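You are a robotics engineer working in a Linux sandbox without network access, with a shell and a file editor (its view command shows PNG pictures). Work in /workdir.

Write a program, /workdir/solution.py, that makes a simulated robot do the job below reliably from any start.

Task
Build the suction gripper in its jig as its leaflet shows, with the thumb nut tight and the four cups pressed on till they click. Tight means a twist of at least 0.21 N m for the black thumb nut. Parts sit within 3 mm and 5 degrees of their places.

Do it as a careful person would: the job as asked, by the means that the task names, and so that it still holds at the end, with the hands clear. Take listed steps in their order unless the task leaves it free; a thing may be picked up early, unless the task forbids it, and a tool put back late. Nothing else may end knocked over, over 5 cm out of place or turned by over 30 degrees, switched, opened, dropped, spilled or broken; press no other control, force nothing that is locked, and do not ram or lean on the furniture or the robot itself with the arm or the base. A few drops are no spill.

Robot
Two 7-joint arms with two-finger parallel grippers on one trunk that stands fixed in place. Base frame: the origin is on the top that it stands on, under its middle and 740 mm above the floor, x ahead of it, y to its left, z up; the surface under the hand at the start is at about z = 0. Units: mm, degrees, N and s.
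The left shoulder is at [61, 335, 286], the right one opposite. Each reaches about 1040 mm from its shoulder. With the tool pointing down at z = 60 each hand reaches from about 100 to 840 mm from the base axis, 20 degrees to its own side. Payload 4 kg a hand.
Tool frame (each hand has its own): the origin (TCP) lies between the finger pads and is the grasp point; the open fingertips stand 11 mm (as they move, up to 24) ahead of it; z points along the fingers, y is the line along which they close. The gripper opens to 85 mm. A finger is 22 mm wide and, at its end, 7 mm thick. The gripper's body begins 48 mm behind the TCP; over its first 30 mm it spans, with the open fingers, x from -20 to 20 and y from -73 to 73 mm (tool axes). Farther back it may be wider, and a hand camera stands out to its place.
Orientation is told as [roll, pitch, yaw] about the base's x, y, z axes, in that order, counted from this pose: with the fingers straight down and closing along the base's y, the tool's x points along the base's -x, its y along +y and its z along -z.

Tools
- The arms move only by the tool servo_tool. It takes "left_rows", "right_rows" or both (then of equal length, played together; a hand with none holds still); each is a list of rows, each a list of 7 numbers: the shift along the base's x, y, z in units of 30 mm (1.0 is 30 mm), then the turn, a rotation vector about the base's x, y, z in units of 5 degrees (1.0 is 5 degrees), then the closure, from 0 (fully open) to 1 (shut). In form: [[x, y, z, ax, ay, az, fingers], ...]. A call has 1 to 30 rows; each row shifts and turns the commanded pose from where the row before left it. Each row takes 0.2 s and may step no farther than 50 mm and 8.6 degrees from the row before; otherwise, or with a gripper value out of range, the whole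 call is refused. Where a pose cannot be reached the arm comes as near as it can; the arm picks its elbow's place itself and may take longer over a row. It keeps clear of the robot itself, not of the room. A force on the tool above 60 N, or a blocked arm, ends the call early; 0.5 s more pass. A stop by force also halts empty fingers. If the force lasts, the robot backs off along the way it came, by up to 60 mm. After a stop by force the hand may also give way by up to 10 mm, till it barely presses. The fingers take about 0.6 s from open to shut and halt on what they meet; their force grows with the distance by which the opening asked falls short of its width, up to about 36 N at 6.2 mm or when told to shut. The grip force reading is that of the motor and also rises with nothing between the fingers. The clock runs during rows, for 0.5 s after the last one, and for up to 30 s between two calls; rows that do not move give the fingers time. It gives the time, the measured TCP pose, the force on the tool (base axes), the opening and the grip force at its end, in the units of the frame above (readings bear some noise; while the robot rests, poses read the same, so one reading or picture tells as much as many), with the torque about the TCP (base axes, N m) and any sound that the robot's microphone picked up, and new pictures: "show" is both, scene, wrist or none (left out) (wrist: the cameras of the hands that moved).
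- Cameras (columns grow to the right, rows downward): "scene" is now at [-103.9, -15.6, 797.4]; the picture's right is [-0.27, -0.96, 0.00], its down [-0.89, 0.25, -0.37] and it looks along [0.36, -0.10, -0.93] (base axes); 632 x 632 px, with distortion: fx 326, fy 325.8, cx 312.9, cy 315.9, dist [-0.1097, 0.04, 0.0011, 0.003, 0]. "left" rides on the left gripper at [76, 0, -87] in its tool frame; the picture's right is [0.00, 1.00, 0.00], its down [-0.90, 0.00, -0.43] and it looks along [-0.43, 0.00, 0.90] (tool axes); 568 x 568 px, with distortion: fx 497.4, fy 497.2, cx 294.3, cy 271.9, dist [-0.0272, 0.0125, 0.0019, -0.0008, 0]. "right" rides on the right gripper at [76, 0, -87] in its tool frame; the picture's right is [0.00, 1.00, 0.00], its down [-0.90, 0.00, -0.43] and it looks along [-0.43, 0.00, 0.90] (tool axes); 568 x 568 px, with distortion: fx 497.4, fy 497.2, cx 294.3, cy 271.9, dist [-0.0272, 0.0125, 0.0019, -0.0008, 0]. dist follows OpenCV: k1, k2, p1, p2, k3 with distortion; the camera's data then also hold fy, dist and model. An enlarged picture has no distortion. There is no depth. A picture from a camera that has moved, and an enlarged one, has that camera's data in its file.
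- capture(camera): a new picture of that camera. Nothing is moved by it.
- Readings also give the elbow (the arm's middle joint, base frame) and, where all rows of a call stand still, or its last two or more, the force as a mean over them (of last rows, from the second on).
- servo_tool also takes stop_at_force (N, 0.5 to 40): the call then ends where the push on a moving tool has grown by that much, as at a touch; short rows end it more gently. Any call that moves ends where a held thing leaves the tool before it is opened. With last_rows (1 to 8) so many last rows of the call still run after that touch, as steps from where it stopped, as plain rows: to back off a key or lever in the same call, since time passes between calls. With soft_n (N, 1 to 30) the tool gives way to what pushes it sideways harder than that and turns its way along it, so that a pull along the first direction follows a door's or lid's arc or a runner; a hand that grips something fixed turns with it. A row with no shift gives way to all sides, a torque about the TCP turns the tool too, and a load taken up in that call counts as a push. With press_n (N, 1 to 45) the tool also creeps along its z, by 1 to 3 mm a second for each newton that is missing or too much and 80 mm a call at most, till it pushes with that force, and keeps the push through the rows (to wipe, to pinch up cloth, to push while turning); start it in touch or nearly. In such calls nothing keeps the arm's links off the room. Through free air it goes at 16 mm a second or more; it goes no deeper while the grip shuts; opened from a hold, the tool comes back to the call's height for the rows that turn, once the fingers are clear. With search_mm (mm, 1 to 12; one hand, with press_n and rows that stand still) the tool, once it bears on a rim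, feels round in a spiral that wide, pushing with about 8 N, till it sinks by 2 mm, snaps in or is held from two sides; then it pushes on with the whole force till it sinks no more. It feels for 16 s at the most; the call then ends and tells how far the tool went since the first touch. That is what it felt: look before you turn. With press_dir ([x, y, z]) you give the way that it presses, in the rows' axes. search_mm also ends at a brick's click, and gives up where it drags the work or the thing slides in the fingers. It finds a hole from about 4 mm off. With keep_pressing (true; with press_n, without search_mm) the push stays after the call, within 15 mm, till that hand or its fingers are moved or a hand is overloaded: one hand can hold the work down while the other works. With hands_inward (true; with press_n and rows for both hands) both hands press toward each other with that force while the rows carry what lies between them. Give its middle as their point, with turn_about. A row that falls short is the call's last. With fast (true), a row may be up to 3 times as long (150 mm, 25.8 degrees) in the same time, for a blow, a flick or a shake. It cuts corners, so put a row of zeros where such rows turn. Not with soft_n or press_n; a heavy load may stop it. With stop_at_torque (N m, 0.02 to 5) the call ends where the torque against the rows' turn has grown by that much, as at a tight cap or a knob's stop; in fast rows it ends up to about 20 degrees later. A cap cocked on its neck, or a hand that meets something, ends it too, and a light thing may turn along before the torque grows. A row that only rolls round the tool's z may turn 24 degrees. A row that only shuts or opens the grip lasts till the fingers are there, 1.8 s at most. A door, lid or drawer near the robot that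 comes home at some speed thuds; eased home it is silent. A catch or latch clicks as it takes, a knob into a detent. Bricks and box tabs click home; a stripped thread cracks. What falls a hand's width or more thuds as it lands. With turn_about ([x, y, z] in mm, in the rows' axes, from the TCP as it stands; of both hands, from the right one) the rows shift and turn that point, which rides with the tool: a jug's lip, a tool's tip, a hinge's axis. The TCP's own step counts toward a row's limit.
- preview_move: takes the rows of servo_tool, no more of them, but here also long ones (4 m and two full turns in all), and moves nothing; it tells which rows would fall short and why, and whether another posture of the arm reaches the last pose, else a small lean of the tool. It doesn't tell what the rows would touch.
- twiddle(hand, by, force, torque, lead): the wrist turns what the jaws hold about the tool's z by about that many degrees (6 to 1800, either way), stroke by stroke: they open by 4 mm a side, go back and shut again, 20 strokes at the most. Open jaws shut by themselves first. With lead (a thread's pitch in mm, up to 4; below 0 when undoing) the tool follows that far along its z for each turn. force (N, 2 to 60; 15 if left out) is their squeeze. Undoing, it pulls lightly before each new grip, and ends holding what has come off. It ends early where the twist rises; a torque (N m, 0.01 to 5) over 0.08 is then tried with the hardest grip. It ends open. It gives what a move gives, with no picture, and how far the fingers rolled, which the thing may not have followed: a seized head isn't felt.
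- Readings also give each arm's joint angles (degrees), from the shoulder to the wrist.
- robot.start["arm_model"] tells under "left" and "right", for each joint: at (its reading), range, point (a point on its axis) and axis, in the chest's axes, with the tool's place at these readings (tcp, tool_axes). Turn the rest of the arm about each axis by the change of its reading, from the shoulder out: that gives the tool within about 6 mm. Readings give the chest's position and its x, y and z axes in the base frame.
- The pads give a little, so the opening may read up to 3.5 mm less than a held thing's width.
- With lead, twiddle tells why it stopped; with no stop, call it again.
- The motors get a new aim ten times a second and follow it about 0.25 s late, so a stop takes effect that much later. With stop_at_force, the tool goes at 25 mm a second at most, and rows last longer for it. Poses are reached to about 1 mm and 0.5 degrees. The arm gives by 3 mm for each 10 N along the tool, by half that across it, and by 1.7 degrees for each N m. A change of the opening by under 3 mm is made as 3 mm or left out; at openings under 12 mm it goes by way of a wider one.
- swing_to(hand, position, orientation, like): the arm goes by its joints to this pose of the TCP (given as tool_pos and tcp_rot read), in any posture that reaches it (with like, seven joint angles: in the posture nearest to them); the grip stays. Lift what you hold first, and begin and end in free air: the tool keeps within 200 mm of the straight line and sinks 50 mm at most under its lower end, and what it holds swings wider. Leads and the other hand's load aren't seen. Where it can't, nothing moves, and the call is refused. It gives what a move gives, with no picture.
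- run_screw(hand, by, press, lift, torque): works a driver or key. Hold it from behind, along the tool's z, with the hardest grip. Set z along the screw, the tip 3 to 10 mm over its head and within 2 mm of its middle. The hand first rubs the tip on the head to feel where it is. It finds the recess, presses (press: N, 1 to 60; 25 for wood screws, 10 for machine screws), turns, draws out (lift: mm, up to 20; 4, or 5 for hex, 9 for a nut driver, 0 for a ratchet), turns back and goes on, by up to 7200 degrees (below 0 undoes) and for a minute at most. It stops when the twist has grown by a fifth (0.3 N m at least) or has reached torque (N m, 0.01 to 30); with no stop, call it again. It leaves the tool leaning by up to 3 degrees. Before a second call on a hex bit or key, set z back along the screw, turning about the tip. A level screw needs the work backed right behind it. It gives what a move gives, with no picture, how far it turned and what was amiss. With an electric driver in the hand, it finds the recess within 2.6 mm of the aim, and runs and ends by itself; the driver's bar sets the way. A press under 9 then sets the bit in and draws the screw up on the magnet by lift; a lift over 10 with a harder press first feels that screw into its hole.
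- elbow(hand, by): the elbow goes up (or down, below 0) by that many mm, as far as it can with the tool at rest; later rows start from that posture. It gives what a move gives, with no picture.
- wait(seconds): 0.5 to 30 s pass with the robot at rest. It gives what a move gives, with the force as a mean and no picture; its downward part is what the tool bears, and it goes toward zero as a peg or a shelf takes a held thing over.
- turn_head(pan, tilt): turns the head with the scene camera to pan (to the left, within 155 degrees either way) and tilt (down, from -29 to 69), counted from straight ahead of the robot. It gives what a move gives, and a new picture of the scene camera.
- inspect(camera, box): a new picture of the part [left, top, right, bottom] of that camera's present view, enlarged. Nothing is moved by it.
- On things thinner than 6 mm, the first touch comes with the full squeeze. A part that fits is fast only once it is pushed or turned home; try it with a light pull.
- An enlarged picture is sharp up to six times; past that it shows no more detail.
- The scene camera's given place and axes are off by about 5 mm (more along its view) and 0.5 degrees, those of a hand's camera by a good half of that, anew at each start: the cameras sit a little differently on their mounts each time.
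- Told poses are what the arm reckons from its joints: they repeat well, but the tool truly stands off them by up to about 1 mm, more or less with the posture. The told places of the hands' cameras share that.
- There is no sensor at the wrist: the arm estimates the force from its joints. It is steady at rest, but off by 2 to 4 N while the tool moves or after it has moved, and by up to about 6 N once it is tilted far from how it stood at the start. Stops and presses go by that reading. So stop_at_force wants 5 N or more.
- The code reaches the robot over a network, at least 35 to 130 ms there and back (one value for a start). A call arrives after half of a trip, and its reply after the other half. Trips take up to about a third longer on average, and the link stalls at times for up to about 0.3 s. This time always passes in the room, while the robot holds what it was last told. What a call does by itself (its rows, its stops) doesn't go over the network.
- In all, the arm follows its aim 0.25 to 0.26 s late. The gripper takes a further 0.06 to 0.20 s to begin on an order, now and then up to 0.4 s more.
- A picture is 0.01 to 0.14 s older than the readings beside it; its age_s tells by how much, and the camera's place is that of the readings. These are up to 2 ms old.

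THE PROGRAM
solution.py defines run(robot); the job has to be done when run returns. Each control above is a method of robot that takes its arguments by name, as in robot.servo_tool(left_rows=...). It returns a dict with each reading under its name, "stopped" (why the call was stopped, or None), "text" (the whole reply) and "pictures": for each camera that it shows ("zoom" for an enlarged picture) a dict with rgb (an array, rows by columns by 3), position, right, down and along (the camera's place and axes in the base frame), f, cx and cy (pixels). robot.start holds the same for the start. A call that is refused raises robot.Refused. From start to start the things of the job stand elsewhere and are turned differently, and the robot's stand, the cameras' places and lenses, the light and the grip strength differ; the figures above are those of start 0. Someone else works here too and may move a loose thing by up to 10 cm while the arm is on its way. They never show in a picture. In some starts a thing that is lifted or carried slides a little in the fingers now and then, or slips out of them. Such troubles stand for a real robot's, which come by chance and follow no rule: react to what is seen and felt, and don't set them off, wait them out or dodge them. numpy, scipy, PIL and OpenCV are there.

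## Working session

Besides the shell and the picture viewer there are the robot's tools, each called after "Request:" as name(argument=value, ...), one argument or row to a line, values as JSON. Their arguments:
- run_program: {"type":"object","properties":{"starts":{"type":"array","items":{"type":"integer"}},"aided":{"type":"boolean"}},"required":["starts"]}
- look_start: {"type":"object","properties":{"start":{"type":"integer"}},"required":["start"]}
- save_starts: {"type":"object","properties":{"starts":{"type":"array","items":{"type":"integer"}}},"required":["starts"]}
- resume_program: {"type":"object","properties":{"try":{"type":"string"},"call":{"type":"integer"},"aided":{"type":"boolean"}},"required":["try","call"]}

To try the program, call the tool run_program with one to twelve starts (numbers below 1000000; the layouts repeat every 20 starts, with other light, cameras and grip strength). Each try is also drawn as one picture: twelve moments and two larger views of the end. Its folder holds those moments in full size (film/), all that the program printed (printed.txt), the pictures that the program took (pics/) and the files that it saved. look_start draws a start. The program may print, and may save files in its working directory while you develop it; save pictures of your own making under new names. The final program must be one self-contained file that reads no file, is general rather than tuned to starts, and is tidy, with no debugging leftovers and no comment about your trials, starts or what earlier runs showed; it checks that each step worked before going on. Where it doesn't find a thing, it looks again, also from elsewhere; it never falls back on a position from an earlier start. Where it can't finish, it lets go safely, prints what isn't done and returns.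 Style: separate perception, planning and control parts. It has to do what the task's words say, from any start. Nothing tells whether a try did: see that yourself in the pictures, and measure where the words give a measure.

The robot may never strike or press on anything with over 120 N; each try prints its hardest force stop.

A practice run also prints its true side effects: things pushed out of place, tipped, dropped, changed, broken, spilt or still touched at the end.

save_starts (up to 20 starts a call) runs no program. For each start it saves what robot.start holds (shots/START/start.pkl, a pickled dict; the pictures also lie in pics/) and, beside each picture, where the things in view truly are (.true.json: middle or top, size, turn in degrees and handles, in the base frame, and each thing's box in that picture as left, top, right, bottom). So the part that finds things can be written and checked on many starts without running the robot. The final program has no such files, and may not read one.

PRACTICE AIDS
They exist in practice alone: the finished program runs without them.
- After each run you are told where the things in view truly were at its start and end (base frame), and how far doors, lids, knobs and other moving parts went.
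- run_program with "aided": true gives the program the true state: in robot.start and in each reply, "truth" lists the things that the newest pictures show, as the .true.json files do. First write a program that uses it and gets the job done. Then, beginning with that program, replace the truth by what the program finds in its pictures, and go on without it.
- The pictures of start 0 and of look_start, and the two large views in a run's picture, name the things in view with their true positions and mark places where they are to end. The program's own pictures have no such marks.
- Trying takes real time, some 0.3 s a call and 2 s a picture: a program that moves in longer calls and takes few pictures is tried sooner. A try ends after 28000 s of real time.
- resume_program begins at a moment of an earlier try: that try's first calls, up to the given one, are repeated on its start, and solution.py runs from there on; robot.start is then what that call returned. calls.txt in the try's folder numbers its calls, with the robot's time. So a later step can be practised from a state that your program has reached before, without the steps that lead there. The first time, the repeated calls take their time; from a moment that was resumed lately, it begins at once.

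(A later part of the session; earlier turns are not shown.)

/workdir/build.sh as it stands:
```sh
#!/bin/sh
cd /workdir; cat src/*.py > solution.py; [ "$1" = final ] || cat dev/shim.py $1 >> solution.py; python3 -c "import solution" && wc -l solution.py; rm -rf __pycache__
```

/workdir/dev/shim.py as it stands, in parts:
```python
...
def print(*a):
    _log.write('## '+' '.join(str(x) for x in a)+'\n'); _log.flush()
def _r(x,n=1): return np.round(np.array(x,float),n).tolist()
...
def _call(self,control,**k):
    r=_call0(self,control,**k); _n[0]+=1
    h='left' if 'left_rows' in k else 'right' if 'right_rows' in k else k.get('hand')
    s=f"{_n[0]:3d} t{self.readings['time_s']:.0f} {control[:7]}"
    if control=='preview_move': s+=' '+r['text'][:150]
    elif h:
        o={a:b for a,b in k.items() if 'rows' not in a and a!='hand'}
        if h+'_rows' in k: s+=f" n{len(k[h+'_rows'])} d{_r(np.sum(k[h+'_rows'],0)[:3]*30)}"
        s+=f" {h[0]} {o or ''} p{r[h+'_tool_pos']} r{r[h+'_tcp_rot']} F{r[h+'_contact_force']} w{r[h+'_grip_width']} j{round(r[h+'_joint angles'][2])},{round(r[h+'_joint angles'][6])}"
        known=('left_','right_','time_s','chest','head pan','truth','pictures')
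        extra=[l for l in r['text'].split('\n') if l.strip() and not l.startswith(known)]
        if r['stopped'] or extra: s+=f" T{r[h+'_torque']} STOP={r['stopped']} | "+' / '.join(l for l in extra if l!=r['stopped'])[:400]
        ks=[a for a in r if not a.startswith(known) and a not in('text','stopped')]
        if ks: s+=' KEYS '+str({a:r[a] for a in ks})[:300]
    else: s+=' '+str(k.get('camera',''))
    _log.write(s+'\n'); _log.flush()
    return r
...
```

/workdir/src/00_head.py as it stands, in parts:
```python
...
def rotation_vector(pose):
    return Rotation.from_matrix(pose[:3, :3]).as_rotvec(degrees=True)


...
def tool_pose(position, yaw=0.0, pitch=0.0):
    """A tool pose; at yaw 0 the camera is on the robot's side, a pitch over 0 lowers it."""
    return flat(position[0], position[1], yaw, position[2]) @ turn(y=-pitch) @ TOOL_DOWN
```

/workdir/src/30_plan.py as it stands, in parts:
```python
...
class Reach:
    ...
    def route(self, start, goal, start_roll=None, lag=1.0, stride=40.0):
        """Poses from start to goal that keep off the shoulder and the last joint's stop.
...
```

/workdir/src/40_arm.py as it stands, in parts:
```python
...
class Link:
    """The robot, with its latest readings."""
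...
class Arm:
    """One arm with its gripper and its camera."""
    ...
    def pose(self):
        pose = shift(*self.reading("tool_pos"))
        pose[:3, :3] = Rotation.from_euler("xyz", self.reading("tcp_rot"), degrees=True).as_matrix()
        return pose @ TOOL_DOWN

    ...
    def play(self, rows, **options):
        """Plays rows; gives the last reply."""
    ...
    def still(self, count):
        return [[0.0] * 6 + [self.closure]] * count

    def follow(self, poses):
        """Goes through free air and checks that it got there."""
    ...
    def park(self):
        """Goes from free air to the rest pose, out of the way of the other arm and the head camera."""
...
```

```bash
cd /workdir && sed -n 1,125p runs/009_start0/log.txt | cut -c1-260
```

```text
  1 t4 servo_t n16 d[-206.4, 494.6, 49.7] l  p[330.4, 579.7, 371.4] r[-0.1, -0.1, 90.1] F[-0.3, 0.5, 1.1] w85.1 j2,133 T[-0.03, 0.1, -0.37] STOP=None | left joints allow a turn about the tool's z of: [40.0, -310.0] KEYS {"left joints allow a turn about the too
  2 t7 servo_t n15 d[-44.3, -312.3, 31.1] r  p[330.4, -579.2, 371.0] r[-0.2, 0.0, -90.1] F[0.9, 1.1, 0.9] w85.1 j83,99 T[-0.2, 0.19, 0.11] STOP=None | right joints allow a turn about the tool's z of: [310.0, -100.0] KEYS {"right joints allow a turn about the t
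  3 t13 swing_t r {'position': [330.0, -580.0, 370.8], 'orientation': [0.0, 0.0, -89.99999999999999], 'like': [-42, 8, 0, 88, 0, 84, 132]} p[329.6, -579.8, 370.6] r[0.0, -0.1, -89.9] F[0.2, 0.3, 0.0] w85.1 j3,134
  4 t14 turn_he 
  5 t14 inspect scene
  6 t14 inspect scene
  7 t25 servo_t n20 d[-12.6, -673.0, -181.2] l  p[318.1, -93.7, 188.9] r[0.2, 0.2, -3.7] F[0.0, 1.3, -1.0] w85.1 j-42,103 T[-0.28, 0.03, -0.12] STOP=None | left joints allow a turn about the tool's z of: [100.0, -350.0] KEYS {"left joints allow a turn about th
  8 t26 servo_t n3 d[-0.4, 0.5, 1.1] l  p[317.8, -93.0, 190.6] r[0.2, 0.2, -3.7] F[-0.1, 0.2, 0.1] w85.1 j-42,103 T[-0.05, 0.01, -0.19] STOP=None | left joints allow a turn about the tool's z of: [100.0, -350.0] KEYS {"left joints allow a turn about the tool's
  9 t26 inspect left
 10 t30 servo_t n19 d[-0.1, -0.2, -0.6] l  p[317.8, -92.8, 190.8] r[-0.1, -0.5, 116.2] F[-0.9, 0.7, 1.5] w85.1 j-12,-1 T[-0.14, 0.05, -0.24] STOP=None | left joints allow a turn about the tool's z of: [220.0, -230.0] KEYS {"left joints allow a turn about the t
 11 t30 inspect left
 12 t34 servo_t n19 d[-0.1, -0.4, -0.8] l  p[318.0, -92.9, 191.0] r[-0.2, 0.0, -123.6] F[1.3, 1.7, 0.1] w85.1 j17,-106 T[-0.3, 0.2, 0.04] STOP=None | left joints allow a turn about the tool's z of: [340.0, -110.0] KEYS {"left joints allow a turn about the tool
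 13 t34 inspect left
 14 t34 inspect left
 15 t34 preview every row is in reach
 16 t44 servo_t n24 d[148.1, -70.7, -68.8] l  p[465.1, -163.5, 121.9] r[0.2, 0.1, 74.5] F[-0.2, 0.9, 0.9] w60.5 j-20,46 T[-0.34, 0.14, -0.2] STOP=None | left joints allow a turn about the tool's z of: [140.0, -250.0] KEYS {"left joints allow a turn about the t
 17 t44 inspect left
 18 t46 servo_t n7 d[3.0, -0.1, -59.7] l  p[467.8, -163.6, 62.3] r[-0.3, 0.0, 73.5] F[-0.7, 0.7, 0.9] w60.5 j-20,46 T[-0.03, 0.18, -0.29] STOP=None | left joints allow a turn about the tool's z of: [140.0, -250.0] KEYS {"left joints allow a turn about the tool
 19 t46 inspect left
 20 t48 servo_t n3 d[0.7, -0.1, -2.1] l  p[468.8, -163.6, 60.5] r[0.2, 0.1, 73.5] F[-0.1, 1.6, 1.1] w60.5 j-20,46 T[-0.18, 0.15, -0.32] STOP=None | left joints allow a turn about the tool's z of: [140.0, -250.0] KEYS {"left joints allow a turn about the tool's
 21 t50 servo_t n9 d[-0.3, -0.1, -28.3] l {'stop_at_force': 7.0} p[469.2, -163.5, 32.5] r[0.2, 0.1, 73.5] F[-0.4, -0.2, -0.1] w60.5 j-19,46 T[0.15, 0.15, -0.09] STOP=None | left joints allow a turn about the tool's z of: [150.0, -250.0] KEYS {"left joints allo
 22 t52 servo_t n3 d[0.0, 0.0, 0.0] l  p[468.4, -163.6, 32.2] r[-0.1, -0.1, 73.5] F[-0.3, 0.1, 0.0] w41.9 j-19,46 T[0.02, 0.16, -0.07] STOP=None | left joints allow a turn about the tool's z of: [150.0, -250.0] KEYS {"left joints allow a turn about the tool's 
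 23 t54 servo_t n8 d[0.0, 0.0, 88.0] l  p[468.3, -163.6, 120.1] r[-0.1, -0.1, 73.5] F[1.2, -0.1, -0.2] w41.9 j-20,47 T[0.03, 0.09, -0.25] STOP=None | left joints allow a turn about the tool's z of: [140.0, -250.0] KEYS {"left joints allow a turn about the tool
 24 t56 servo_t n7 d[-148.7, 63.5, 0.1] l  p[320.1, -99.8, 120.5] r[0.1, -0.1, 90.2] F[-0.8, 0.0, -0.9] w41.9 j-18,20 T[-0.03, 0.12, -0.1] STOP=None | left joints allow a turn about the tool's z of: [190.0, -250.0] KEYS {"left joints allow a turn about the too
 25 t58 servo_t n7 d[-0.5, -0.3, -65.3] l  p[319.1, -100.7, 55.1] r[-0.3, -0.2, 90.1] F[-0.1, -0.2, -0.6] w41.9 j-16,18 T[-0.22, 0.18, -0.14] STOP=None | left joints allow a turn about the tool's z of: [190.0, -250.0] KEYS {"left joints allow a turn about the 
 26 t58 inspect left
##    fit hub d[-0.07, -0.22, -0.41] r[-0.0, 1.7, 0.1] s0.72
##    fit jig d[0.22, 0.87, 0.47] r[0.0, 0.0, -0.0] s0.76
 27 t59 servo_t n3 d[0.5, 1.4, 0.2] l  p[320.2, -99.0, 55.5] r[-0.3, -1.7, 89.6] F[-0.3, 1.6, -1.2] w41.9 j-16,18 T[-0.5, 0.13, -0.2] STOP=None | left joints allow a turn about the tool's z of: [190.0, -250.0] KEYS {"left joints allow a turn about the tool's z
 28 t62 servo_t n10 d[-0.6, -0.3, -16.2] l {'stop_at_force': 7.0} p[319.9, -99.6, 43.7] r[0.0, -1.4, 90.1] F[-0.1, 2.0, 0.3] w41.9 j-15,17 T[-0.35, 0.15, 0.01] STOP=stopped in row 10 (left hand): the force on the tool changed by as much as was asked; the comma
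## hub gap 1.4417998543463995
 29 t63 servo_t n3 d[0.0, 0.0, 0.0] l  p[319.9, -99.6, 43.4] r[0.0, -1.4, 90.1] F[-0.6, 1.1, 2.7] w52.5 j-15,17 T[-0.17, 0.09, -0.01] STOP=None | left joints allow a turn about the tool's z of: [190.0, -250.0] KEYS {"left joints allow a turn about the tool's z
 30 t65 servo_t n5 d[-0.3, 0.3, 73.9] l  p[319.0, -99.5, 117.3] r[-0.1, -1.7, 90.1] F[-0.4, 0.7, 0.5] w52.5 j-17,19 T[-0.18, 0.1, -0.3] STOP=None | left joints allow a turn about the tool's z of: [190.0, -250.0] KEYS {"left joints allow a turn about the tool's
 31 t65 inspect left
##    fit hub d[0.55, 0.55, -2.27] r[0.3, -0.4, -0.1] s0.74
##   seen [ 0.69 -0.74 -2.27] [-0.4 -0.3 -0.1] 0.74
 32 t66 servo_t n3 d[0.0, 0.0, 1.0] l  p[320.0, -99.5, 118.1] r[-0.1, -1.7, 90.1] F[-0.2, 0.0, 0.3] w52.5 j-17,19 T[-0.1, 0.09, -0.21] STOP=None | left joints allow a turn about the tool's z of: [190.0, -250.0] KEYS {"left joints allow a turn about the tool's 
 33 t66 preview every row is in reach
 34 t68 servo_t n6 d[-63.7, 125.1, 7.0] l  p[256.0, 25.9, 125.2] r[0.0, -0.3, 120.0] F[0.5, 1.4, 1.0] w38.4 j-12,-4 T[-0.21, 0.06, -0.19] STOP=None | left joints allow a turn about the tool's z of: [240.0, -230.0] KEYS {"left joints allow a turn about the tool
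 35 t68 inspect left
 36 t70 servo_t n7 d[-0.7, 1.0, -60.1] l  p[254.8, 26.7, 64.8] r[0.3, 0.1, 119.9] F[-0.4, 1.3, 1.0] w38.4 j-10,-6 T[-0.15, 0.17, -0.13] STOP=None | left joints allow a turn about the tool's z of: [240.0, -240.0] KEYS {"left joints allow a turn about the tool's
 37 t70 inspect left
 38 t71 servo_t n3 d[0.4, 0.4, -1.7] l  p[255.2, 27.4, 63.5] r[-0.4, 0.0, 120.0] F[-0.7, 0.2, 1.0] w38.4 j-9,-7 T[-0.02, 0.15, -0.25] STOP=None | left joints allow a turn about the tool's z of: [240.0, -240.0] KEYS {"left joints allow a turn about the tool's z
 39 t74 servo_t n9 d[-0.0, -0.3, -28.4] l {'stop_at_force': 7.0} p[255.4, 26.9, 35.0] r[0.3, 0.1, 119.9] F[0.4, 1.1, 0.4] w38.4 j-8,-8 T[-0.14, 0.26, 0.0] STOP=None | left joints allow a turn about the tool's z of: [240.0, -240.0] KEYS {"left joints allow a tu
 40 t75 servo_t n3 d[0.0, 0.0, 0.0] l  p[255.4, 26.9, 35.2] r[0.3, 0.1, 119.9] F[0.5, 0.9, 0.5] w19.5 j-8,-8 T[-0.13, 0.27, 0.0] STOP=None | left joints allow a turn about the tool's z of: [240.0, -240.0] KEYS {"left joints allow a turn about the tool's z of":
 41 t77 servo_t n8 d[0.0, 0.0, 88.0] l  p[255.9, 27.8, 123.3] r[0.3, 0.1, 120.0] F[-1.4, 1.0, -0.6] w19.5 j-12,-4 T[-0.03, -0.23, -0.46] STOP=None | left joints allow a turn about the tool's z of: [240.0, -230.0] KEYS {"left joints allow a turn about the tool'
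 42 t79 servo_t n5 d[64.2, -61.3, -0.1] l  p[319.8, -33.6, 123.7] r[0.3, 0.1, 119.9] F[-0.2, 0.6, 0.2] w19.5 j-12,-1 T[-0.19, 0.01, -0.09] STOP=None | left joints allow a turn about the tool's z of: [230.0, -240.0] KEYS {"left joints allow a turn about the too
 43 t81 servo_t n7 d[0.3, 0.1, -64.0] l  p[320.1, -33.9, 59.7] r[0.3, 0.1, 119.9] F[0.1, -0.1, -0.4] w19.5 j-10,-3 T[0.22, 0.17, -0.25] STOP=None | left joints allow a turn about the tool's z of: [230.0, -240.0] KEYS {"left joints allow a turn about the tool's
 44 t81 inspect left
##    fit cup holder d[-0.3, -0.03, -0.06] r[-0.0, 0.3, 0.0] s0.79
##    fit jig d[-0.06, -0.09, 0.06] r[0.0, 0.0, 0.1] s0.51
 45 t82 servo_t n3 d[0.0, 0.0, -0.0] l  p[320.2, -33.7, 59.5] r[0.0, -0.4, 120.4] F[-1.3, 0.6, -1.0] w19.5 j-10,-4 T[0.02, -0.08, -0.15] STOP=None | left joints allow a turn about the tool's z of: [230.0, -240.0] KEYS {"left joints allow a turn about the tool'
 46 t85 servo_t n10 d[-0.1, -0.2, -16.8] l {'stop_at_force': 7.0} p[320.0, -33.5, 45.5] r[0.3, 0.0, 119.9] F[0.9, 0.1, 0.9] w19.5 j-10,-3 T[-0.13, 0.34, -0.1] STOP=stopped in row 10 (left hand): the force on the tool changed by as much as was asked; the comman
## cup holder gap -0.16140847172146522
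 47 t86 servo_t n3 d[0.0, 0.0, 0.0] l  p[319.9, -33.5, 45.4] r[0.3, 0.0, 119.9] F[1.1, -0.1, 0.5] w29.4 j-10,-3 T[-0.14, 0.34, -0.11] STOP=None | left joints allow a turn about the tool's z of: [230.0, -240.0] KEYS {"left joints allow a turn about the tool's z
 48 t88 servo_t n6 d[0.2, -0.4, 75.3] l  p[320.1, -33.8, 120.2] r[0.3, 0.0, 119.9] F[0.4, 1.6, 1.1] w29.4 j-12,-2 T[-0.22, 0.21, -0.13] STOP=None | left joints allow a turn about the tool's z of: [230.0, -240.0] KEYS {"left joints allow a turn about the tool's
 49 t88 inspect left
##    fit cup holder d[-0.09, 0.04, -0.74] r[0.6, 0.7, 0.0] s0.80
##   seen [ 0.27  0.36 -0.74] [ 0.7 -0.6  0. ] 0.8
 50 t89 servo_t n3 d[0.0, 0.0, 1.0] l  p[320.1, -33.6, 121.4] r[0.3, 0.0, 119.9] F[-0.1, 1.4, 1.2] w29.4 j-12,-2 T[-0.14, 0.05, -0.23] STOP=None | left joints allow a turn about the tool's z of: [230.0, -240.0] KEYS {"left joints allow a turn about the tool's 
 51 t89 preview every row is in reach
 52 t91 servo_t n8 d[-31.5, -201.5, 3.7] l  p[289.1, -235.1, 124.5] r[0.1, -0.2, 105.2] F[-0.2, 1.5, 1.4] w37.8 j-14,0 T[-0.27, 0.15, 0.01] STOP=None | left joints allow a turn about the tool's z of: [200.0, -200.0] KEYS {"left joints allow a turn about the to
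 53 t91 inspect left
 54 t94 servo_t n7 d[-1.2, 0.4, -59.4] l  p[287.7, -234.7, 65.3] r[0.1, -0.2, 105.2] F[-0.1, 0.3, 0.9] w37.8 j-14,-1 T[-0.09, 0.01, -0.24] STOP=None | left joints allow a turn about the tool's z of: [200.0, -210.0] KEYS {"left joints allow a turn about the too
 55 t94 inspect left
 56 t95 servo_t n3 d[0.1, 0.4, -2.2] l  p[288.0, -234.7, 63.2] r[-0.3, -0.1, 104.7] F[0.3, 0.7, 0.1] w37.8 j-13,-1 T[-0.22, 0.21, -0.23] STOP=None | left joints allow a turn about the tool's z of: [200.0, -210.0] KEYS {"left joints allow a turn about the tool'
 57 t97 servo_t n9 d[-0.2, 0.4, -28.1] l {'stop_at_force': 7.0} p[288.3, -233.4, 35.4] r[0.1, 0.2, 105.0] F[0.3, 0.9, 1.0] w37.8 j-13,-1 T[-0.35, 0.12, -0.01] STOP=None | left joints allow a turn about the tool's z of: [200.0, -210.0] KEYS {"left joints allow 
 58 t99 servo_t n3 d[0.0, 0.0, 0.0] l  p[288.2, -233.4, 35.4] r[0.1, 0.2, 105.0] F[0.1, 0.7, 0.9] w19.8 j-13,-1 T[-0.34, 0.1, -0.01] STOP=None | left joints allow a turn about the tool's z of: [200.0, -210.0] KEYS {"left joints allow a turn about the tool's z 
 59 t101 servo_t n8 d[0.0, 0.0, 88.0] l  p[288.4, -233.9, 123.5] r[0.1, 0.2, 105.0] F[-0.2, 0.8, -0.8] w19.8 j-14,0 T[-0.08, 0.14, -0.12] STOP=None | left joints allow a turn about the tool's z of: [200.0, -210.0] KEYS {"left joints allow a turn about the tool
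 60 t102 servo_t n5 d[31.3, 69.2, -0.1] l  p[319.4, -164.9, 123.7] r[0.0, 0.2, 120.2] F[-0.3, -0.3, -1.3] w19.8 j-11,-9 T[-0.26, 0.04, -0.29] STOP=None | left joints allow a turn about the tool's z of: [220.0, -210.0] KEYS {"left joints allow a turn about the 
 61 t104 servo_t n7 d[0.3, 0.2, -63.8] l  p[319.4, -164.3, 59.3] r[0.0, 0.2, 120.2] F[-0.7, 1.1, 1.7] w19.8 j-10,-10 T[-0.17, -0.01, -0.11] STOP=None | left joints allow a turn about the tool's z of: [220.0, -210.0] KEYS {"left joints allow a turn about the to
 62 t104 inspect left
##    fit cup holder d[-0.65, -0.19, 0.05] r[-0.1, 0.3, -0.0] s0.81
##    fit jig d[-0.24, -0.06, 0.05] r[0.0, 0.0, -0.1] s0.54
 63 t106 servo_t n3 d[0.1, -1.2, 0.7] l  p[319.4, -166.0, 60.6] r[0.0, 0.2, 120.2] F[-0.4, 1.0, -0.3] w19.8 j-10,-10 T[-0.16, 0.23, -0.17] STOP=None | left joints allow a turn about the tool's z of: [220.0, -210.0] KEYS {"left joints allow a turn about the too
 64 t108 servo_t n10 d[0.1, 0.5, -17.6] l {'stop_at_force': 7.0} p[319.5, -164.8, 51.5] r[0.4, -0.1, 120.2] F[-1.2, 0.2, 1.3] w19.8 j-10,-9 T[-0.03, 0.1, -0.17] STOP=stopped in row 7 (left hand): the force on the tool changed by as much as was asked; the comma
## cup holder gap 5.471446840088618
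 65 t109 servo_t n3 d[0.0, 0.0, 0.0] l  p[319.4, -164.7, 51.4] r[0.4, -0.1, 120.2] F[-1.0, -0.2, 1.1] w30.4 j-10,-9 T[-0.06, 0.06, -0.17] STOP=None | left joints allow a turn about the tool's z of: [220.0, -210.0] KEYS {"left joints allow a turn about the tool
 66 t110 servo_t n5 d[0.1, -0.8, 69.6] l  p[319.7, -166.0, 121.5] r[0.1, -0.3, 119.6] F[0.8, 0.1, -1.1] w30.4 j-11,-8 T[0.03, 0.3, -0.19] STOP=None | left joints allow a turn about the tool's z of: [210.0, -210.0] KEYS {"left joints allow a turn about the tool
 67 t110 inspect left
##    fit cup holder d[-0.39, -0.03, 0.18] r[0.1, 0.1, 0.0] s0.80
##   seen [0.   0.44 0.18] [ 0.1 -0.1  0. ] 0.8
 68 t112 servo_t n3 d[0.0, 0.0, 1.0] l  p[319.6, -165.8, 122.1] r[0.1, -0.3, 119.6] F[0.6, 0.1, 0.1] w30.4 j-11,-8 T[-0.01, 0.21, -0.17] STOP=None | left joints allow a turn about the tool's z of: [210.0, -210.0] KEYS {"left joints allow a turn about the tool'
 69 t112 preview every row is in reach
 70 t113 servo_t n5 d[34.6, -100.7, 3.0] l  p[354.2, -267.4, 125.4] r[-0.2, 0.0, 120.2] F[-0.3, 1.2, 0.1] w38.4 j-10,-8 T[-0.25, 0.19, -0.27] STOP=None | left joints allow a turn about the tool's z of: [200.0, -180.0] KEYS {"left joints allow a turn about the 
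 71 t113 inspect left
 72 t116 servo_t n7 d[-0.3, 0.4, -60.3] l  p[353.8, -266.5, 65.0] r[-0.2, 0.0, 120.2] F[-0.9, 0.7, 0.4] w38.4 j-10,-8 T[-0.24, -0.13, -0.23] STOP=None | left joints allow a turn about the tool's z of: [200.0, -190.0] KEYS {"left joints allow a turn about the t
 73 t116 inspect left
 74 t117 servo_t n3 d[-0.1, 0.1, -1.9] l  p[354.0, -266.6, 62.9] r[0.0, 0.4, 119.7] F[0.9, 0.7, 1.0] w38.4 j-10,-8 T[-0.29, 0.14, -0.15] STOP=None | left joints allow a turn about the tool's z of: [200.0, -190.0] KEYS {"left joints allow a turn about the tool'
 75 t119 servo_t n8 d[-0.3, 0.2, -27.8] l {'stop_at_force': 7.0} p[353.8, -266.7, 35.0] r[0.2, -0.2, 119.7] F[-0.7, 0.8, 1.5] w38.4 j-10,-8 T[-0.23, 0.0, -0.17] STOP=None | left joints allow a turn about the tool's z of: [200.0, -190.0] KEYS {"left joints allo
 76 t121 servo_t n3 d[0.0, 0.0, 0.0] l  p[353.8, -266.7, 34.8] r[0.2, -0.2, 120.2] F[-0.3, -0.1, 1.1] w19.5 j-10,-8 T[-0.15, 0.15, -0.18] STOP=None | left joints allow a turn about the tool's z of: [200.0, -190.0] KEYS {"left joints allow a turn about the tool
 77 t123 servo_t n8 d[0.0, 0.0, 88.0] l  p[354.0, -266.7, 123.5] r[0.2, -0.2, 120.2] F[0.1, 0.7, 0.2] w19.5 j-10,-8 T[-0.06, 0.12, -0.19] STOP=None | left joints allow a turn about the tool's z of: [200.0, -180.0] KEYS {"left joints allow a turn about the tool
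 78 t125 servo_t n7 d[-84.1, 167.2, -0.7] l  p[270.1, -99.6, 122.3] r[0.2, -0.1, 150.0] F[-1.2, 0.3, 0.4] w19.5 j-4,-36 T[-0.25, -0.03, -0.01] STOP=None | left joints allow a turn about the tool's z of: [260.0, -190.0] KEYS {"left joints allow a turn about the
 79 t127 servo_t n7 d[-0.2, 0.1, -62.9] l  p[270.1, -99.7, 59.8] r[0.2, -0.1, 150.0] F[-0.9, -0.1, 0.5] w19.5 j-4,-37 T[0.04, -0.1, 0.0] STOP=None | left joints allow a turn about the tool's z of: [260.0, -190.0] KEYS {"left joints allow a turn about the tool'
 80 t127 inspect left
##    fit cup holder d[0.12, 0.11, -0.05] r[0.1, 0.2, -0.0] s0.76
##    fit jig d[0.39, -0.21, 0.09] r[0.0, 0.0, 0.0] s0.45
 81 t128 servo_t n3 d[0.2, 0.1, -0.4] l  p[270.1, -99.6, 59.3] r[0.4, -0.5, 150.5] F[-0.1, 0.0, -0.3] w19.5 j-4,-37 T[0.03, 0.05, 0.01] STOP=None | left joints allow a turn about the tool's z of: [260.0, -190.0] KEYS {"left joints allow a turn about the tool's
 82 t131 servo_t n10 d[0.2, 0.0, -16.9] l {'stop_at_force': 7.0} p[270.0, -99.3, 45.0] r[0.4, -0.5, 150.5] F[-1.4, 0.3, 1.3] w19.5 j-4,-37 T[-0.04, 0.03, 0.16] STOP=stopped in row 10 (left hand): the force on the tool changed by as much as was asked; the comma
## cup holder gap -0.414635127711108
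 83 t132 servo_t n3 d[0.0, 0.0, 0.0] l  p[270.0, -99.3, 44.9] r[0.4, -0.5, 150.5] F[-1.2, -0.2, 0.4] w29.4 j-4,-37 T[-0.04, 0.02, 0.15] STOP=None | left joints allow a turn about the tool's z of: [260.0, -190.0] KEYS {"left joints allow a turn about the tool's
 84 t134 servo_t n6 d[0.3, -0.3, 75.5] l  p[270.2, -100.0, 120.5] r[0.4, -0.5, 150.5] F[-1.0, -0.2, 0.3] w29.4 j-5,-36 T[-0.07, 0.1, -0.38] STOP=None | left joints allow a turn about the tool's z of: [260.0, -190.0] KEYS {"left joints allow a turn about the to
 85 t134 inspect left
##    fit cup holder d[-0.51, 0.3, -0.52] r[0.3, 0.6, 0.0] s0.87
##   seen [ 0.41  0.75 -0.52] [ 0.6 -0.3  0. ] 0.87
 86 t135 servo_t n3 d[0.0, 0.0, 1.0] l  p[270.4, -99.8, 121.4] r[0.4, -0.5, 150.5] F[-1.0, 0.5, 0.8] w29.4 j-5,-36 T[-0.16, 0.07, -0.42] STOP=None | left joints allow a turn about the tool's z of: [260.0, -190.0] KEYS {"left joints allow a turn about the tool'
 87 t135 preview every row is in reach
 88 t138 servo_t n8 d[216.5, 49.6, 3.7] l  p[487.5, -49.7, 124.7] r[-0.1, 0.2, 119.8] F[-1.4, 1.7, 1.5] w37.8 j-12,12 T[-0.45, -0.05, -0.34] STOP=None | left joints allow a turn about the tool's z of: [190.0, -230.0] KEYS {"left joints allow a turn about the t
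 89 t138 inspect left
 90 t140 servo_t n7 d[0.4, -0.2, -59.6] l  p[487.3, -50.7, 65.5] r[0.0, 0.0, 119.9] F[0.0, 0.6, 0.3] w37.8 j-11,11 T[-0.15, 0.23, -0.05] STOP=None | left joints allow a turn about the tool's z of: [190.0, -230.0] KEYS {"left joints allow a turn about the tool'
 91 t140 inspect left
 92 t141 servo_t n3 d[0.5, 1.4, -2.4] l  p[488.1, -48.4, 63.3] r[0.0, 0.0, 119.9] F[-0.4, -0.1, 0.1] w37.8 j-11,11 T[-0.15, 0.18, -0.1] STOP=None | left joints allow a turn about the tool's z of: [190.0, -230.0] KEYS {"left joints allow a turn about the tool's
 93 t143 servo_t n9 d[-0.3, -0.9, -28.2] l {'stop_at_force': 7.0} p[488.2, -49.2, 34.6] r[0.0, 0.0, 119.9] F[-0.2, 0.8, -0.1] w37.8 j-11,11 T[0.05, 0.12, -0.11] STOP=None | left joints allow a turn about the tool's z of: [200.0, -230.0] KEYS {"left joints allo
 94 t145 servo_t n3 d[0.0, 0.0, 0.0] l  p[488.2, -49.2, 34.7] r[0.0, 0.0, 120.4] F[-0.9, 0.1, 0.6] w19.8 j-11,10 T[0.06, 0.0, -0.05] STOP=None | left joints allow a turn about the tool's z of: [200.0, -230.0] KEYS {"left joints allow a turn about the tool's z 
 95 t147 servo_t n8 d[0.0, 0.0, 88.0] l  p[487.9, -49.6, 123.3] r[0.0, 0.0, 120.4] F[-0.3, 0.7, 0.2] w19.8 j-12,11 T[-0.12, 0.01, -0.32] STOP=None | left joints allow a turn about the tool's z of: [190.0, -230.0] KEYS {"left joints allow a turn about the tool'
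 96 t149 servo_t n7 d[-117.8, -50.0, -0.6] l  p[369.5, -100.0, 122.8] r[-0.1, -0.2, 150.2] F[0.1, 0.5, -0.3] w19.8 j-4,-27 T[-0.1, 0.24, -0.21] STOP=None | left joints allow a turn about the tool's z of: [240.0, -190.0] KEYS {"left joints allow a turn about th
 97 t151 servo_t n7 d[0.6, 0.4, -63.4] l  p[370.3, -99.4, 59.6] r[0.3, 0.1, 150.2] F[1.1, 1.2, 0.6] w19.8 j-4,-27 T[-0.06, 0.37, -0.06] STOP=None | left joints allow a turn about the tool's z of: [240.0, -190.0] KEYS {"left joints allow a turn about the tool's
 98 t151 inspect left
##    fit cup holder d[-0.16, 0.04, 0.47] r[0.1, 0.2, -0.0] s0.80
##    fit jig d[-0.13, -0.25, 0.04] r[0.0, 0.0, -0.0] s0.35
 99 t152 servo_t n3 d[-0.1, -0.5, 0.3] l  p[370.4, -99.5, 59.5] r[-0.1, -0.2, 150.7] F[0.7, 0.3, 0.9] w19.8 j-4,-28 T[-0.01, 0.23, -0.12] STOP=None | left joints allow a turn about the tool's z of: [240.0, -190.0] KEYS {"left joints allow a turn about the tool
100 t155 servo_t n10 d[-0.2, -0.4, -16.6] l {'stop_at_force': 7.0} p[369.2, -99.6, 50.5] r[-0.1, -0.2, 150.7] F[0.2, 1.0, -1.1] w19.8 j-4,-28 T[-0.01, 0.06, -0.1] STOP=stopped in row 8 (left hand): the force on the tool changed by as much as was asked; the com
## cup holder gap 4.625337578846896
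101 t156 servo_t n3 d[0.0, 0.0, 0.0] l  p[370.3, -99.8, 50.9] r[-0.1, -0.2, 150.7] F[0.3, 1.4, -0.4] w29.4 j-4,-28 T[-0.18, 0.06, -0.14] STOP=None | left joints allow a turn about the tool's z of: [240.0, -190.0] KEYS {"left joints allow a turn about the tool'
102 t157 servo_t n5 d[-0.1, -0.1, 70.0] l  p[370.0, -99.9, 120.7] r[0.2, -0.1, 150.2] F[-0.4, 1.0, 0.9] w29.4 j-5,-27 T[-0.24, 0.25, -0.44] STOP=None | left joints allow a turn about the tool's z of: [240.0, -190.0] KEYS {"left joints allow a turn about the to
```

```bash
cd /workdir && sed -i "s/known=('left_','right_',/known=('left joints','right joints','left_','right_',/" dev/shim.py && sed -n '126,$p' runs/009_start0/log.txt | sed -E "s/ T\[[^]]*\] STOP=None \| left joints allow[^/]*( KEYS.*)?$//; s/left joints allow[^]]*\]//g; s/servo_t //; s/KEYS \{\".*//" | grep -v "inspect\|preview" | grep -E "##|stop_at|STOP|twid" | cut -c1-520
```

```text
##    fit cup holder d[-0.61, -0.13, -0.2] r[1.0, 0.4, 0.0] s0.42
##   seen [ 0.26  0.78 -0.19] [ 0.4 -1.   0. ] 0.42
111 t167 n9 d[-0.7, -0.2, -28.4] l {'stop_at_force': 7.0} p[368.1, 178.1, 26.5] r[0.3, -0.1, 129.3] F[0.0, 1.0, 0.5] w40.3 j-7,14
##    fit long blue arm d[0.21, -0.18, -1.14] r[-0.1, 0.5, -0.1] s0.82
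##    fit jig d[0.09, 0.28, -0.01] r[0.0, 0.0, -0.0] s0.28
##    fit long blue arm d[0.11, -0.01, -0.07] r[-0.0, 0.0, -0.0] s0.82
##    fit jig d[0.0, -0.0, -0.01] r[0.0, 0.0, -0.0] s0.27
120 t182 n25 d[0.4, -0.3, -47.9] l {'stop_at_force': 7.0} p[320.1, -57.6, 58.3] r[0.3, -0.1, 90.0] F[0.0, 1.5, 0.6] w22.1 j-19,17 T[-0.3, 0.2, -0.1] STOP=stopped in row 25 (left hand): the force on the tool changed by as much as was asked; the commanded pose now lies on the row's line, as far along as the tool got |  
## long blue arm gap 0.04102446639721791
##    fit long blue arm d[-0.28, -0.71, 0.86] r[-0.2, 0.0, 0.0] s0.76
##   seen [-0.73  0.28  0.86] [0.  0.2 0. ] 0.76
131 t196 n8 d[-0.1, 0.2, -27.2] l {'stop_at_force': 7.0} p[415.8, 35.3, 26.7] r[-0.4, -0.3, 169.5] F[-1.0, 0.6, 1.5] w40.0 j0,-30
##    fit short black arm d[0.62, 0.11, -1.45] r[0.0, 0.3, -0.4] s0.89
##    fit jig d[-0.34, -0.06, 0.02] r[0.0, 0.0, 0.0] s0.13
138 t208 n24 d[-0.5, 0.4, -44.8] l {'stop_at_force': 7.0} p[284.2, -99.6, 71.3] r[-0.4, 0.3, 179.4] F[0.4, 0.7, 0.4] w22.1 j2,-61 T[-0.21, 0.17, -0.23] STOP=stopped in row 18 (left hand): the force on the tool changed by as much as was asked; the commanded pose now lies on the row's line, as far along as the tool got |  
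## short black arm gap 13.129150880283447
##    fit short black arm d[0.42, 0.7, 0.04] r[-0.0, 0.3, -0.2] s0.33
##   seen [-0.38 -0.7   0.04] [ 0.  -0.3 -0.2] 0.33
149 t220 n8 d[-0.0, -0.5, -27.7] l {'stop_at_force': 7.0} p[247.9, 118.7, 25.0] r[0.0, 0.1, 135.2] F[-1.3, 1.1, 2.5] w52.5 j-4,-14
##    fit clamp disc d[-0.31, -0.18, -0.71] r[0.2, 0.5, -0.0] s0.74
##    fit jig d[-0.18, 0.11, -0.11] r[0.0, 0.0, 0.0] s0.29
156 t231 n19 d[0.3, -0.0, -34.4] l {'stop_at_force': 7.0} p[319.6, -100.8, 92.0] r[0.4, -0.3, 119.5] F[-1.6, 0.5, 0.9] w33.3 j-13,-7 T[0.0, 0.03, -0.15] STOP=stopped in row 9 (left hand): the force on the tool changed by as much as was asked; the commanded pose now lies on the row's line, as far along as the tool got |  
## clamp disc gap 21.207184371134574
##    fit clamp disc d[0.44, 0.85, 0.96] r[-0.1, 0.1, -0.0] s0.20
##   seen [ 0.83 -0.43  0.96] [ 0.1  0.1 -0. ] 0.2
167 t243 n9 d[0.3, 0.2, -28.1] l {'stop_at_force': 7.0} p[234.7, -342.4, 29.5] r[0.1, 10.3, 105.1] F[-3.0, 0.0, -0.4] w47.4 j-14,-9
##    fit thumb nut d[-0.74, -0.26, 1.17] r[-0.0, -0.6, -0.0] s0.58
##    fit jig d[0.02, 0.49, -0.08] r[0.0, 0.0, 0.0] s0.38
174 t253 n14 d[-0.3, 0.8, -25.3] l {'stop_at_force': 7.0} p[318.1, -97.7, 104.4] r[0.1, 11.2, 120.4] F[-0.4, -0.6, 0.0] w27.5 j-12,-10 T[0.18, 0.03, -0.13] STOP=stopped in row 5 (left hand): the force on the tool changed by as much as was asked; the commanded pose now lies on the row's line, as far along as the tool got |  
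## thumb nut gap 18.217545819373527
175 t301 twiddle l {'by': 1800, 'lead': 1.25, 'torque': 0.33} p[314.3, -94.4, 109.8] r[-5.7, 9.4, 90.1] F[-1.3, 0.6, 0.3] w0.0 j-20,12 T[-0.03, -0.05, -0.4] STOP=the grip shut on nothing | fingers rolled: 570.0 / strokes: 4 / stopped: the grip shut on nothing KEYS {'fingers rolled': 570.0, 'strokes': 4}
176 t303 twiddle l {'by': 1800, 'lead': 1.25, 'torque': 0.33} p[314.4, -94.4, 109.8] r[-5.7, 9.4, 90.1] F[-1.1, 0.6, 0.4] w0.0 j-20,12 T[-0.06, -0.02, -0.41] STOP=the jaws are shut, and hold nothing | fingers rolled: 0.0 / strokes: 0 / stopped: the jaws are shut, and hold nothing KEYS {'fingers rolled': 0.0, 'strokes': 0}
177 t305 twiddle l {'by': 1800, 'lead': 1.25, 'torque': 0.33} p[314.5, -94.4, 109.8] r[-5.7, 9.4, 90.1] F[-1.0, 0.5, 0.5] w0.0 j-20,12 T[-0.05, -0.06, -0.39] STOP=the jaws are shut, and hold nothing | fingers rolled: 0.0 / strokes: 0 / stopped: the jaws are shut, and hold nothing KEYS {'fingers rolled': 0.0, 'strokes': 0}
178 t307 twiddle l {'by': 1800, 'lead': 1.25, 'torque': 0.33} p[314.4, -94.4, 109.8] r[-5.7, 9.4, 90.1] F[-1.0, 0.6, 0.4] w0.0 j-20,12 T[-0.04, -0.05, -0.41] STOP=the jaws are shut, and hold nothing | fingers rolled: 0.0 / strokes: 0 / stopped: the jaws are shut, and hold nothing KEYS {'fingers rolled': 0.0, 'strokes': 0}
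179 t309 twiddle l {'by': 1800, 'lead': 1.25, 'torque': 0.33} p[314.4, -94.4, 109.8] r[-5.7, 9.4, 90.1] F[-1.0, 0.7, 0.4] w0.0 j-20,12 T[-0.06, -0.04, -0.41] STOP=the jaws are shut, and hold nothing | fingers rolled: 0.0 / strokes: 0 / stopped: the jaws are shut, and hold nothing KEYS {'fingers rolled': 0.0, 'strokes': 0}
180 t312 twiddle l {'by': 1800, 'lead': 1.25, 'torque': 0.33} p[314.4, -94.4, 109.8] r[-5.7, 9.4, 90.1] F[-1.1, 0.5, 0.5] w0.0 j-20,12 T[-0.02, -0.07, -0.4] STOP=the jaws are shut, and hold nothing | fingers rolled: 0.0 / strokes: 0 / stopped: the jaws are shut, and hold nothing KEYS {'fingers rolled': 0.0, 'strokes': 0}
##    fit thumb nut d[0.69, 1.41, 1.14] r[-0.2, 0.3, -0.0] s0.31
##   seen [ 1.38 -0.65  1.14] [ 0.3  0.2 -0. ] 0.31
191 t325 n9 d[-0.3, 0.3, -28.3] l {'stop_at_force': 7.0} p[208.2, -76.5, 26.5] r[0.0, 0.4, 165.0] F[-2.1, 0.3, 0.1] w49.9 j-2,-57
## the fingers didn't get the suction cup
## Traceback (most recent call last):
## cpu 22
```

View /workdir/runs/009_start0/film.png

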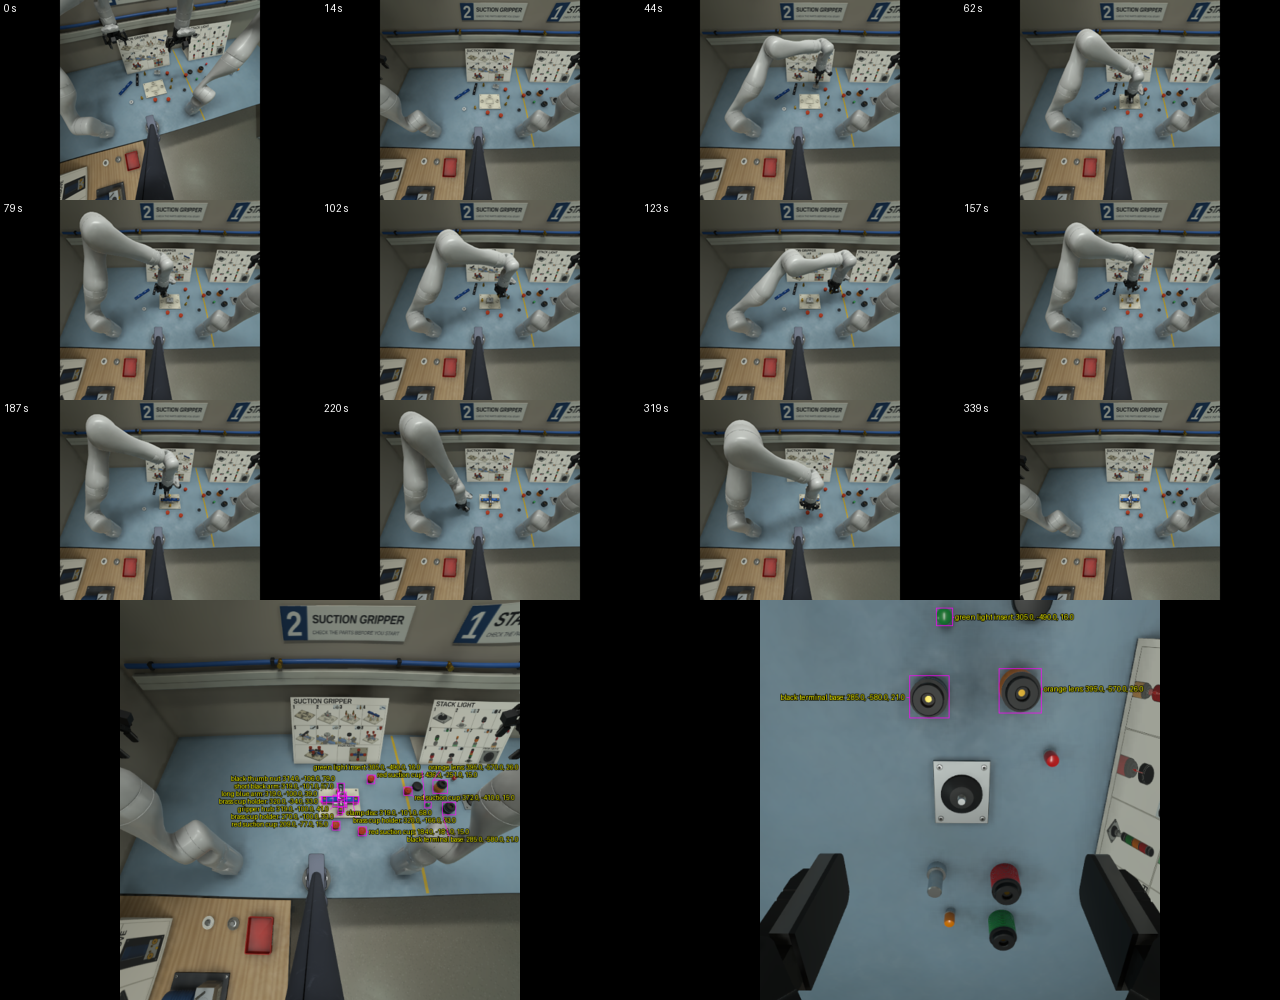

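```bash
cd /workdir && cat > dev/x1.py <<'E'


def _run0(robot):
    link=Link(robot); a=Arm(link,'left'); Arm(link,'right').park()
    a.follow(a.reach.route(a.pose,tool_pose((330,-20,125),120),a.roll))
    def seq(name,rows,n,**k):
        p0=a.pose; out=[]
        for i in range(n):
            a.play(rows,**k); out.append(f"{_r((a.pose-p0)[:3,3])}{_r(rotation_vector(a.pose@inv(p0)))}".replace(' ',''))
        print(name,' '.join(out))
    R=lambda x,y,z:[[x/30,y/30,z/30,0,0,0,0]]
    seq('zero',a.still(1),6)
    seq('x+.3',R(.3,0,0)+a.still(2),8)
    seq('x-.3',R(-.3,0,0)+a.still(2),8)
    seq('y+.3',R(0,.3,0)+a.still(2),8)
    seq('y-.3',R(0,-.3,0)+a.still(2),8)
    seq('z-2',R(0,0,-2)+a.still(2),12)
    seq('z+2',R(0,0,2)+a.still(2),12)
    seq('z-2sf',R(0,0,-2),12,stop_at_force=7)
    print(robot.wait(seconds=.5)['text'])
E
./build.sh dev/x1.py
```

```text
1317 solution.py
```

Request:
run_program(
  starts=[0],
)

```text
start 0: the program ran to its end; ended at 92 s after 78 calls; force stops 0; side effects: none; picture: runs/010_start0/film.png
truly, at the start (base frame, mm): gripper hub middle [468.0, -164.0, 31.0], turned -107.0 degrees; brass cup holder middle [256.0, 26.0, 23.0], turned -175.0 degrees; brass cup holder middle [354.0, -268.0, 23.0], turned -106.0 degrees; brass cup holder middle [489.0, -51.0, 23.0], turned -120.0 degrees; brass cup holder middle [288.0, -235.0, 23.0], turned 142.0 degrees; long blue arm middle [395.0, 146.0, 7.0], turned -51.0 degrees; short black arm middle [452.0, 29.0, 7.0], turned 169.0 degrees; clamp disc middle [248.0, 118.0, 5.0], turned -147.0 degrees; black thumb nut middle [236.0, -346.0, 7.0], turned 35.0 degrees; red suction cup middle [209.0, -77.0, 15.0], turned -112.0 degrees; red suction cup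 middle [436.0, -251.0, 15.0], turned 61.0 degrees; red suction cup middle [372.0, -410.0, 15.0], turned 11.0 degrees; red suction cup middle [184.0, -181.0, 15.0], turned 141.0 degrees; gripper leaflet middle [634.0, -100.0, 133.0], turned -90.0 degrees; black top cover middle [405.0, -470.0, 9.0], turned -180.0 degrees; green light insert middle [305.0, -490.0, 16.0], turned -180.0 degrees
truly, at the end (base frame, mm): gripper hub middle [468.0, -164.0, 31.0], turned -107.0 degrees; brass cup holder middle [256.0, 26.0, 23.0], turned -175.0 degrees; brass cup holder middle [354.0, -268.0, 23.0], turned -106.0 degrees; brass cup holder middle [489.0, -51.0, 23.0], turned -120.0 degrees; brass cup holder middle [288.0, -235.0, 23.0], turned 142.0 degrees; long blue arm middle [395.0, 146.0, 7.0], turned -51.0 degrees; short black arm middle [452.0, 29.0, 7.0], turned 169.0 degrees; clamp disc middle [248.0, 118.0, 5.0], turned -147.0 degrees; black thumb nut middle [236.0, -346.0, 7.0], turned 35.0 degrees; red suction cup middle [209.0, -77.0, 15.0], turned -112.0 degrees; red suction cup middle [436.0, -251.0, 15.0], turned 61.0 degrees; red suction cup middle [372.0, -410.0, 15.0], turned 11.0 degrees; red suction cup middle [184.0, -181.0, 15.0], turned 141.0 degrees; gripper leaflet middle [634.0, -100.0, 133.0], turned -90.0 degrees; orange lens middle [395.0, -570.0, 26.0], turned -180.0 degrees; black terminal base middle [285.0, -580.0, 21.0], turned -180.0 degrees
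```

```bash
cd /workdir && grep "^##" runs/010_start0/log.txt
```

```text
## zero [0.1,-0.1,0.2][-0.1,-0.0,-0.0] [0.1,-0.1,0.2][-0.1,-0.0,-0.0] [0.1,-0.1,0.2][-0.1,-0.0,-0.0] [0.1,-0.1,0.2][-0.1,-0.0,-0.0] [0.1,-0.1,0.2][-0.1,-0.0,-0.0] [0.1,-0.1,0.2][-0.1,-0.0,-0.0]
## x+.3 [0.0,0.0,0.0][0.0,0.0,0.0] [0.0,0.0,0.0][0.0,0.0,0.0] [1.2,-0.5,-0.2][0.0,0.0,0.0] [1.2,-0.6,-0.1][0.0,0.0,0.0] [1.2,-0.6,-0.1][0.0,0.0,0.0] [1.9,-0.7,-0.2][0.0,0.0,0.0] [1.9,-0.7,-0.2][0.0,0.0,0.0] [1.9,-0.7,-0.2][0.0,0.0,0.0]
## x-.3 [0.0,0.0,0.0][0.0,0.0,0.0] [0.0,0.0,0.0][0.0,0.0,0.0] [0.0,0.0,0.0][0.0,0.0,0.0] [-1.0,0.5,0.1][0.0,0.0,0.0] [-1.0,0.5,0.0][0.0,0.0,0.0] [-1.0,0.5,0.0][0.0,0.0,0.0] [-1.9,0.7,0.3][0.0,0.0,0.0] [-1.9,0.7,0.2][0.0,0.0,0.0]
## y+.3 [0.0,0.0,0.0][0.0,0.0,0.0] [0.0,0.0,0.0][0.0,0.0,0.0] [0.5,1.1,-0.2][0.0,0.0,0.0] [0.4,1.1,-0.3][0.0,0.0,0.0] [0.4,1.1,-0.3][0.0,0.0,0.0] [0.4,1.1,-0.3][0.0,0.0,0.0] [-0.4,2.2,-0.2][0.0,0.0,0.0] [-0.5,2.2,-0.3][0.0,0.0,0.0]
## y-.3 [0.0,0.0,0.0][0.0,0.0,0.0] [0.1,0.0,0.0][0.0,0.0,0.0] [0.5,-0.8,0.0][0.0,0.0,0.0] [0.5,-0.8,0.0][0.0,0.0,0.0] [0.0,-1.7,-0.1][0.0,0.0,0.0] [0.1,-1.8,0.0][0.0,0.0,0.0] [0.0,-1.8,-0.1][0.0,0.0,0.0] [0.0,-1.7,-0.1][0.0,0.0,0.0]
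## z-2 [0.3,-0.3,-1.4][0.0,0.0,0.0] [0.3,-0.5,-3.5][0.0,0.0,0.0] [0.1,-0.3,-5.4][0.0,0.0,0.0] [0.2,-0.3,-7.6][0.0,0.0,0.0] [0.4,-0.3,-9.4][0.0,0.0,0.0] [0.5,-0.6,-11.8][0.0,0.0,0.0] [0.6,-0.6,-13.7][0.0,0.0,0.0] [0.7,-0.5,-15.8][0.0,0.0,0.0] [0.5,-0.4,-18.0][0.0,0.0,0.0] [0.5,-0.5,-19.9][0.0,0.0,0.0] [0.7,-0.4,-20.8][0.0,0.0,0.0] [0.8,-0.5,-23.7][0.0,0.0,0.0]
## z+2 [0.0,-0.1,2.1][0.0,0.0,0.0] [-0.1,-0.3,3.9][0.0,0.0,0.0] [0.0,-0.1,6.0][0.0,0.0,0.0] [-0.1,-0.2,7.9][0.0,0.0,0.0] [-0.4,-0.1,10.5][0.0,0.0,0.0] [0.0,-0.2,12.6][0.0,0.0,0.0] [-0.1,-0.2,14.5][0.0,0.0,0.0] [-0.1,-0.1,16.5][0.0,0.0,0.0] [-0.2,-0.3,18.4][0.0,0.0,0.0] [0.0,-0.2,20.2][0.0,0.0,0.0] [-0.2,-0.2,22.2][0.0,0.0,0.0] [-0.3,-0.3,24.5][0.0,0.0,0.0]
## z-2sf [0.3,0.2,-2.6][0.0,0.0,0.0] [0.1,0.3,-3.8][0.0,0.0,0.0] [0.3,0.0,-6.3][0.0,0.0,0.0] [-0.4,0.1,-8.8][0.0,0.0,0.0] [-0.5,0.2,-9.7][0.0,0.0,0.0] [-0.2,-0.1,-12.6][0.0,0.0,0.0] [0.5,0.5,-14.8][0.0,0.0,0.0] [0.2,-0.3,-16.0][0.0,0.0,0.0] [-0.1,-0.1,-18.2][0.0,0.0,0.0] [-0.2,0.4,-20.7][0.1,0.0,0.0] [-0.3,-0.2,-22.2][0.0,0.0,0.0] [-0.3,0.1,-24.0][0.0,0.0,0.0]
## time_s: 91.7
## cpu 0
```

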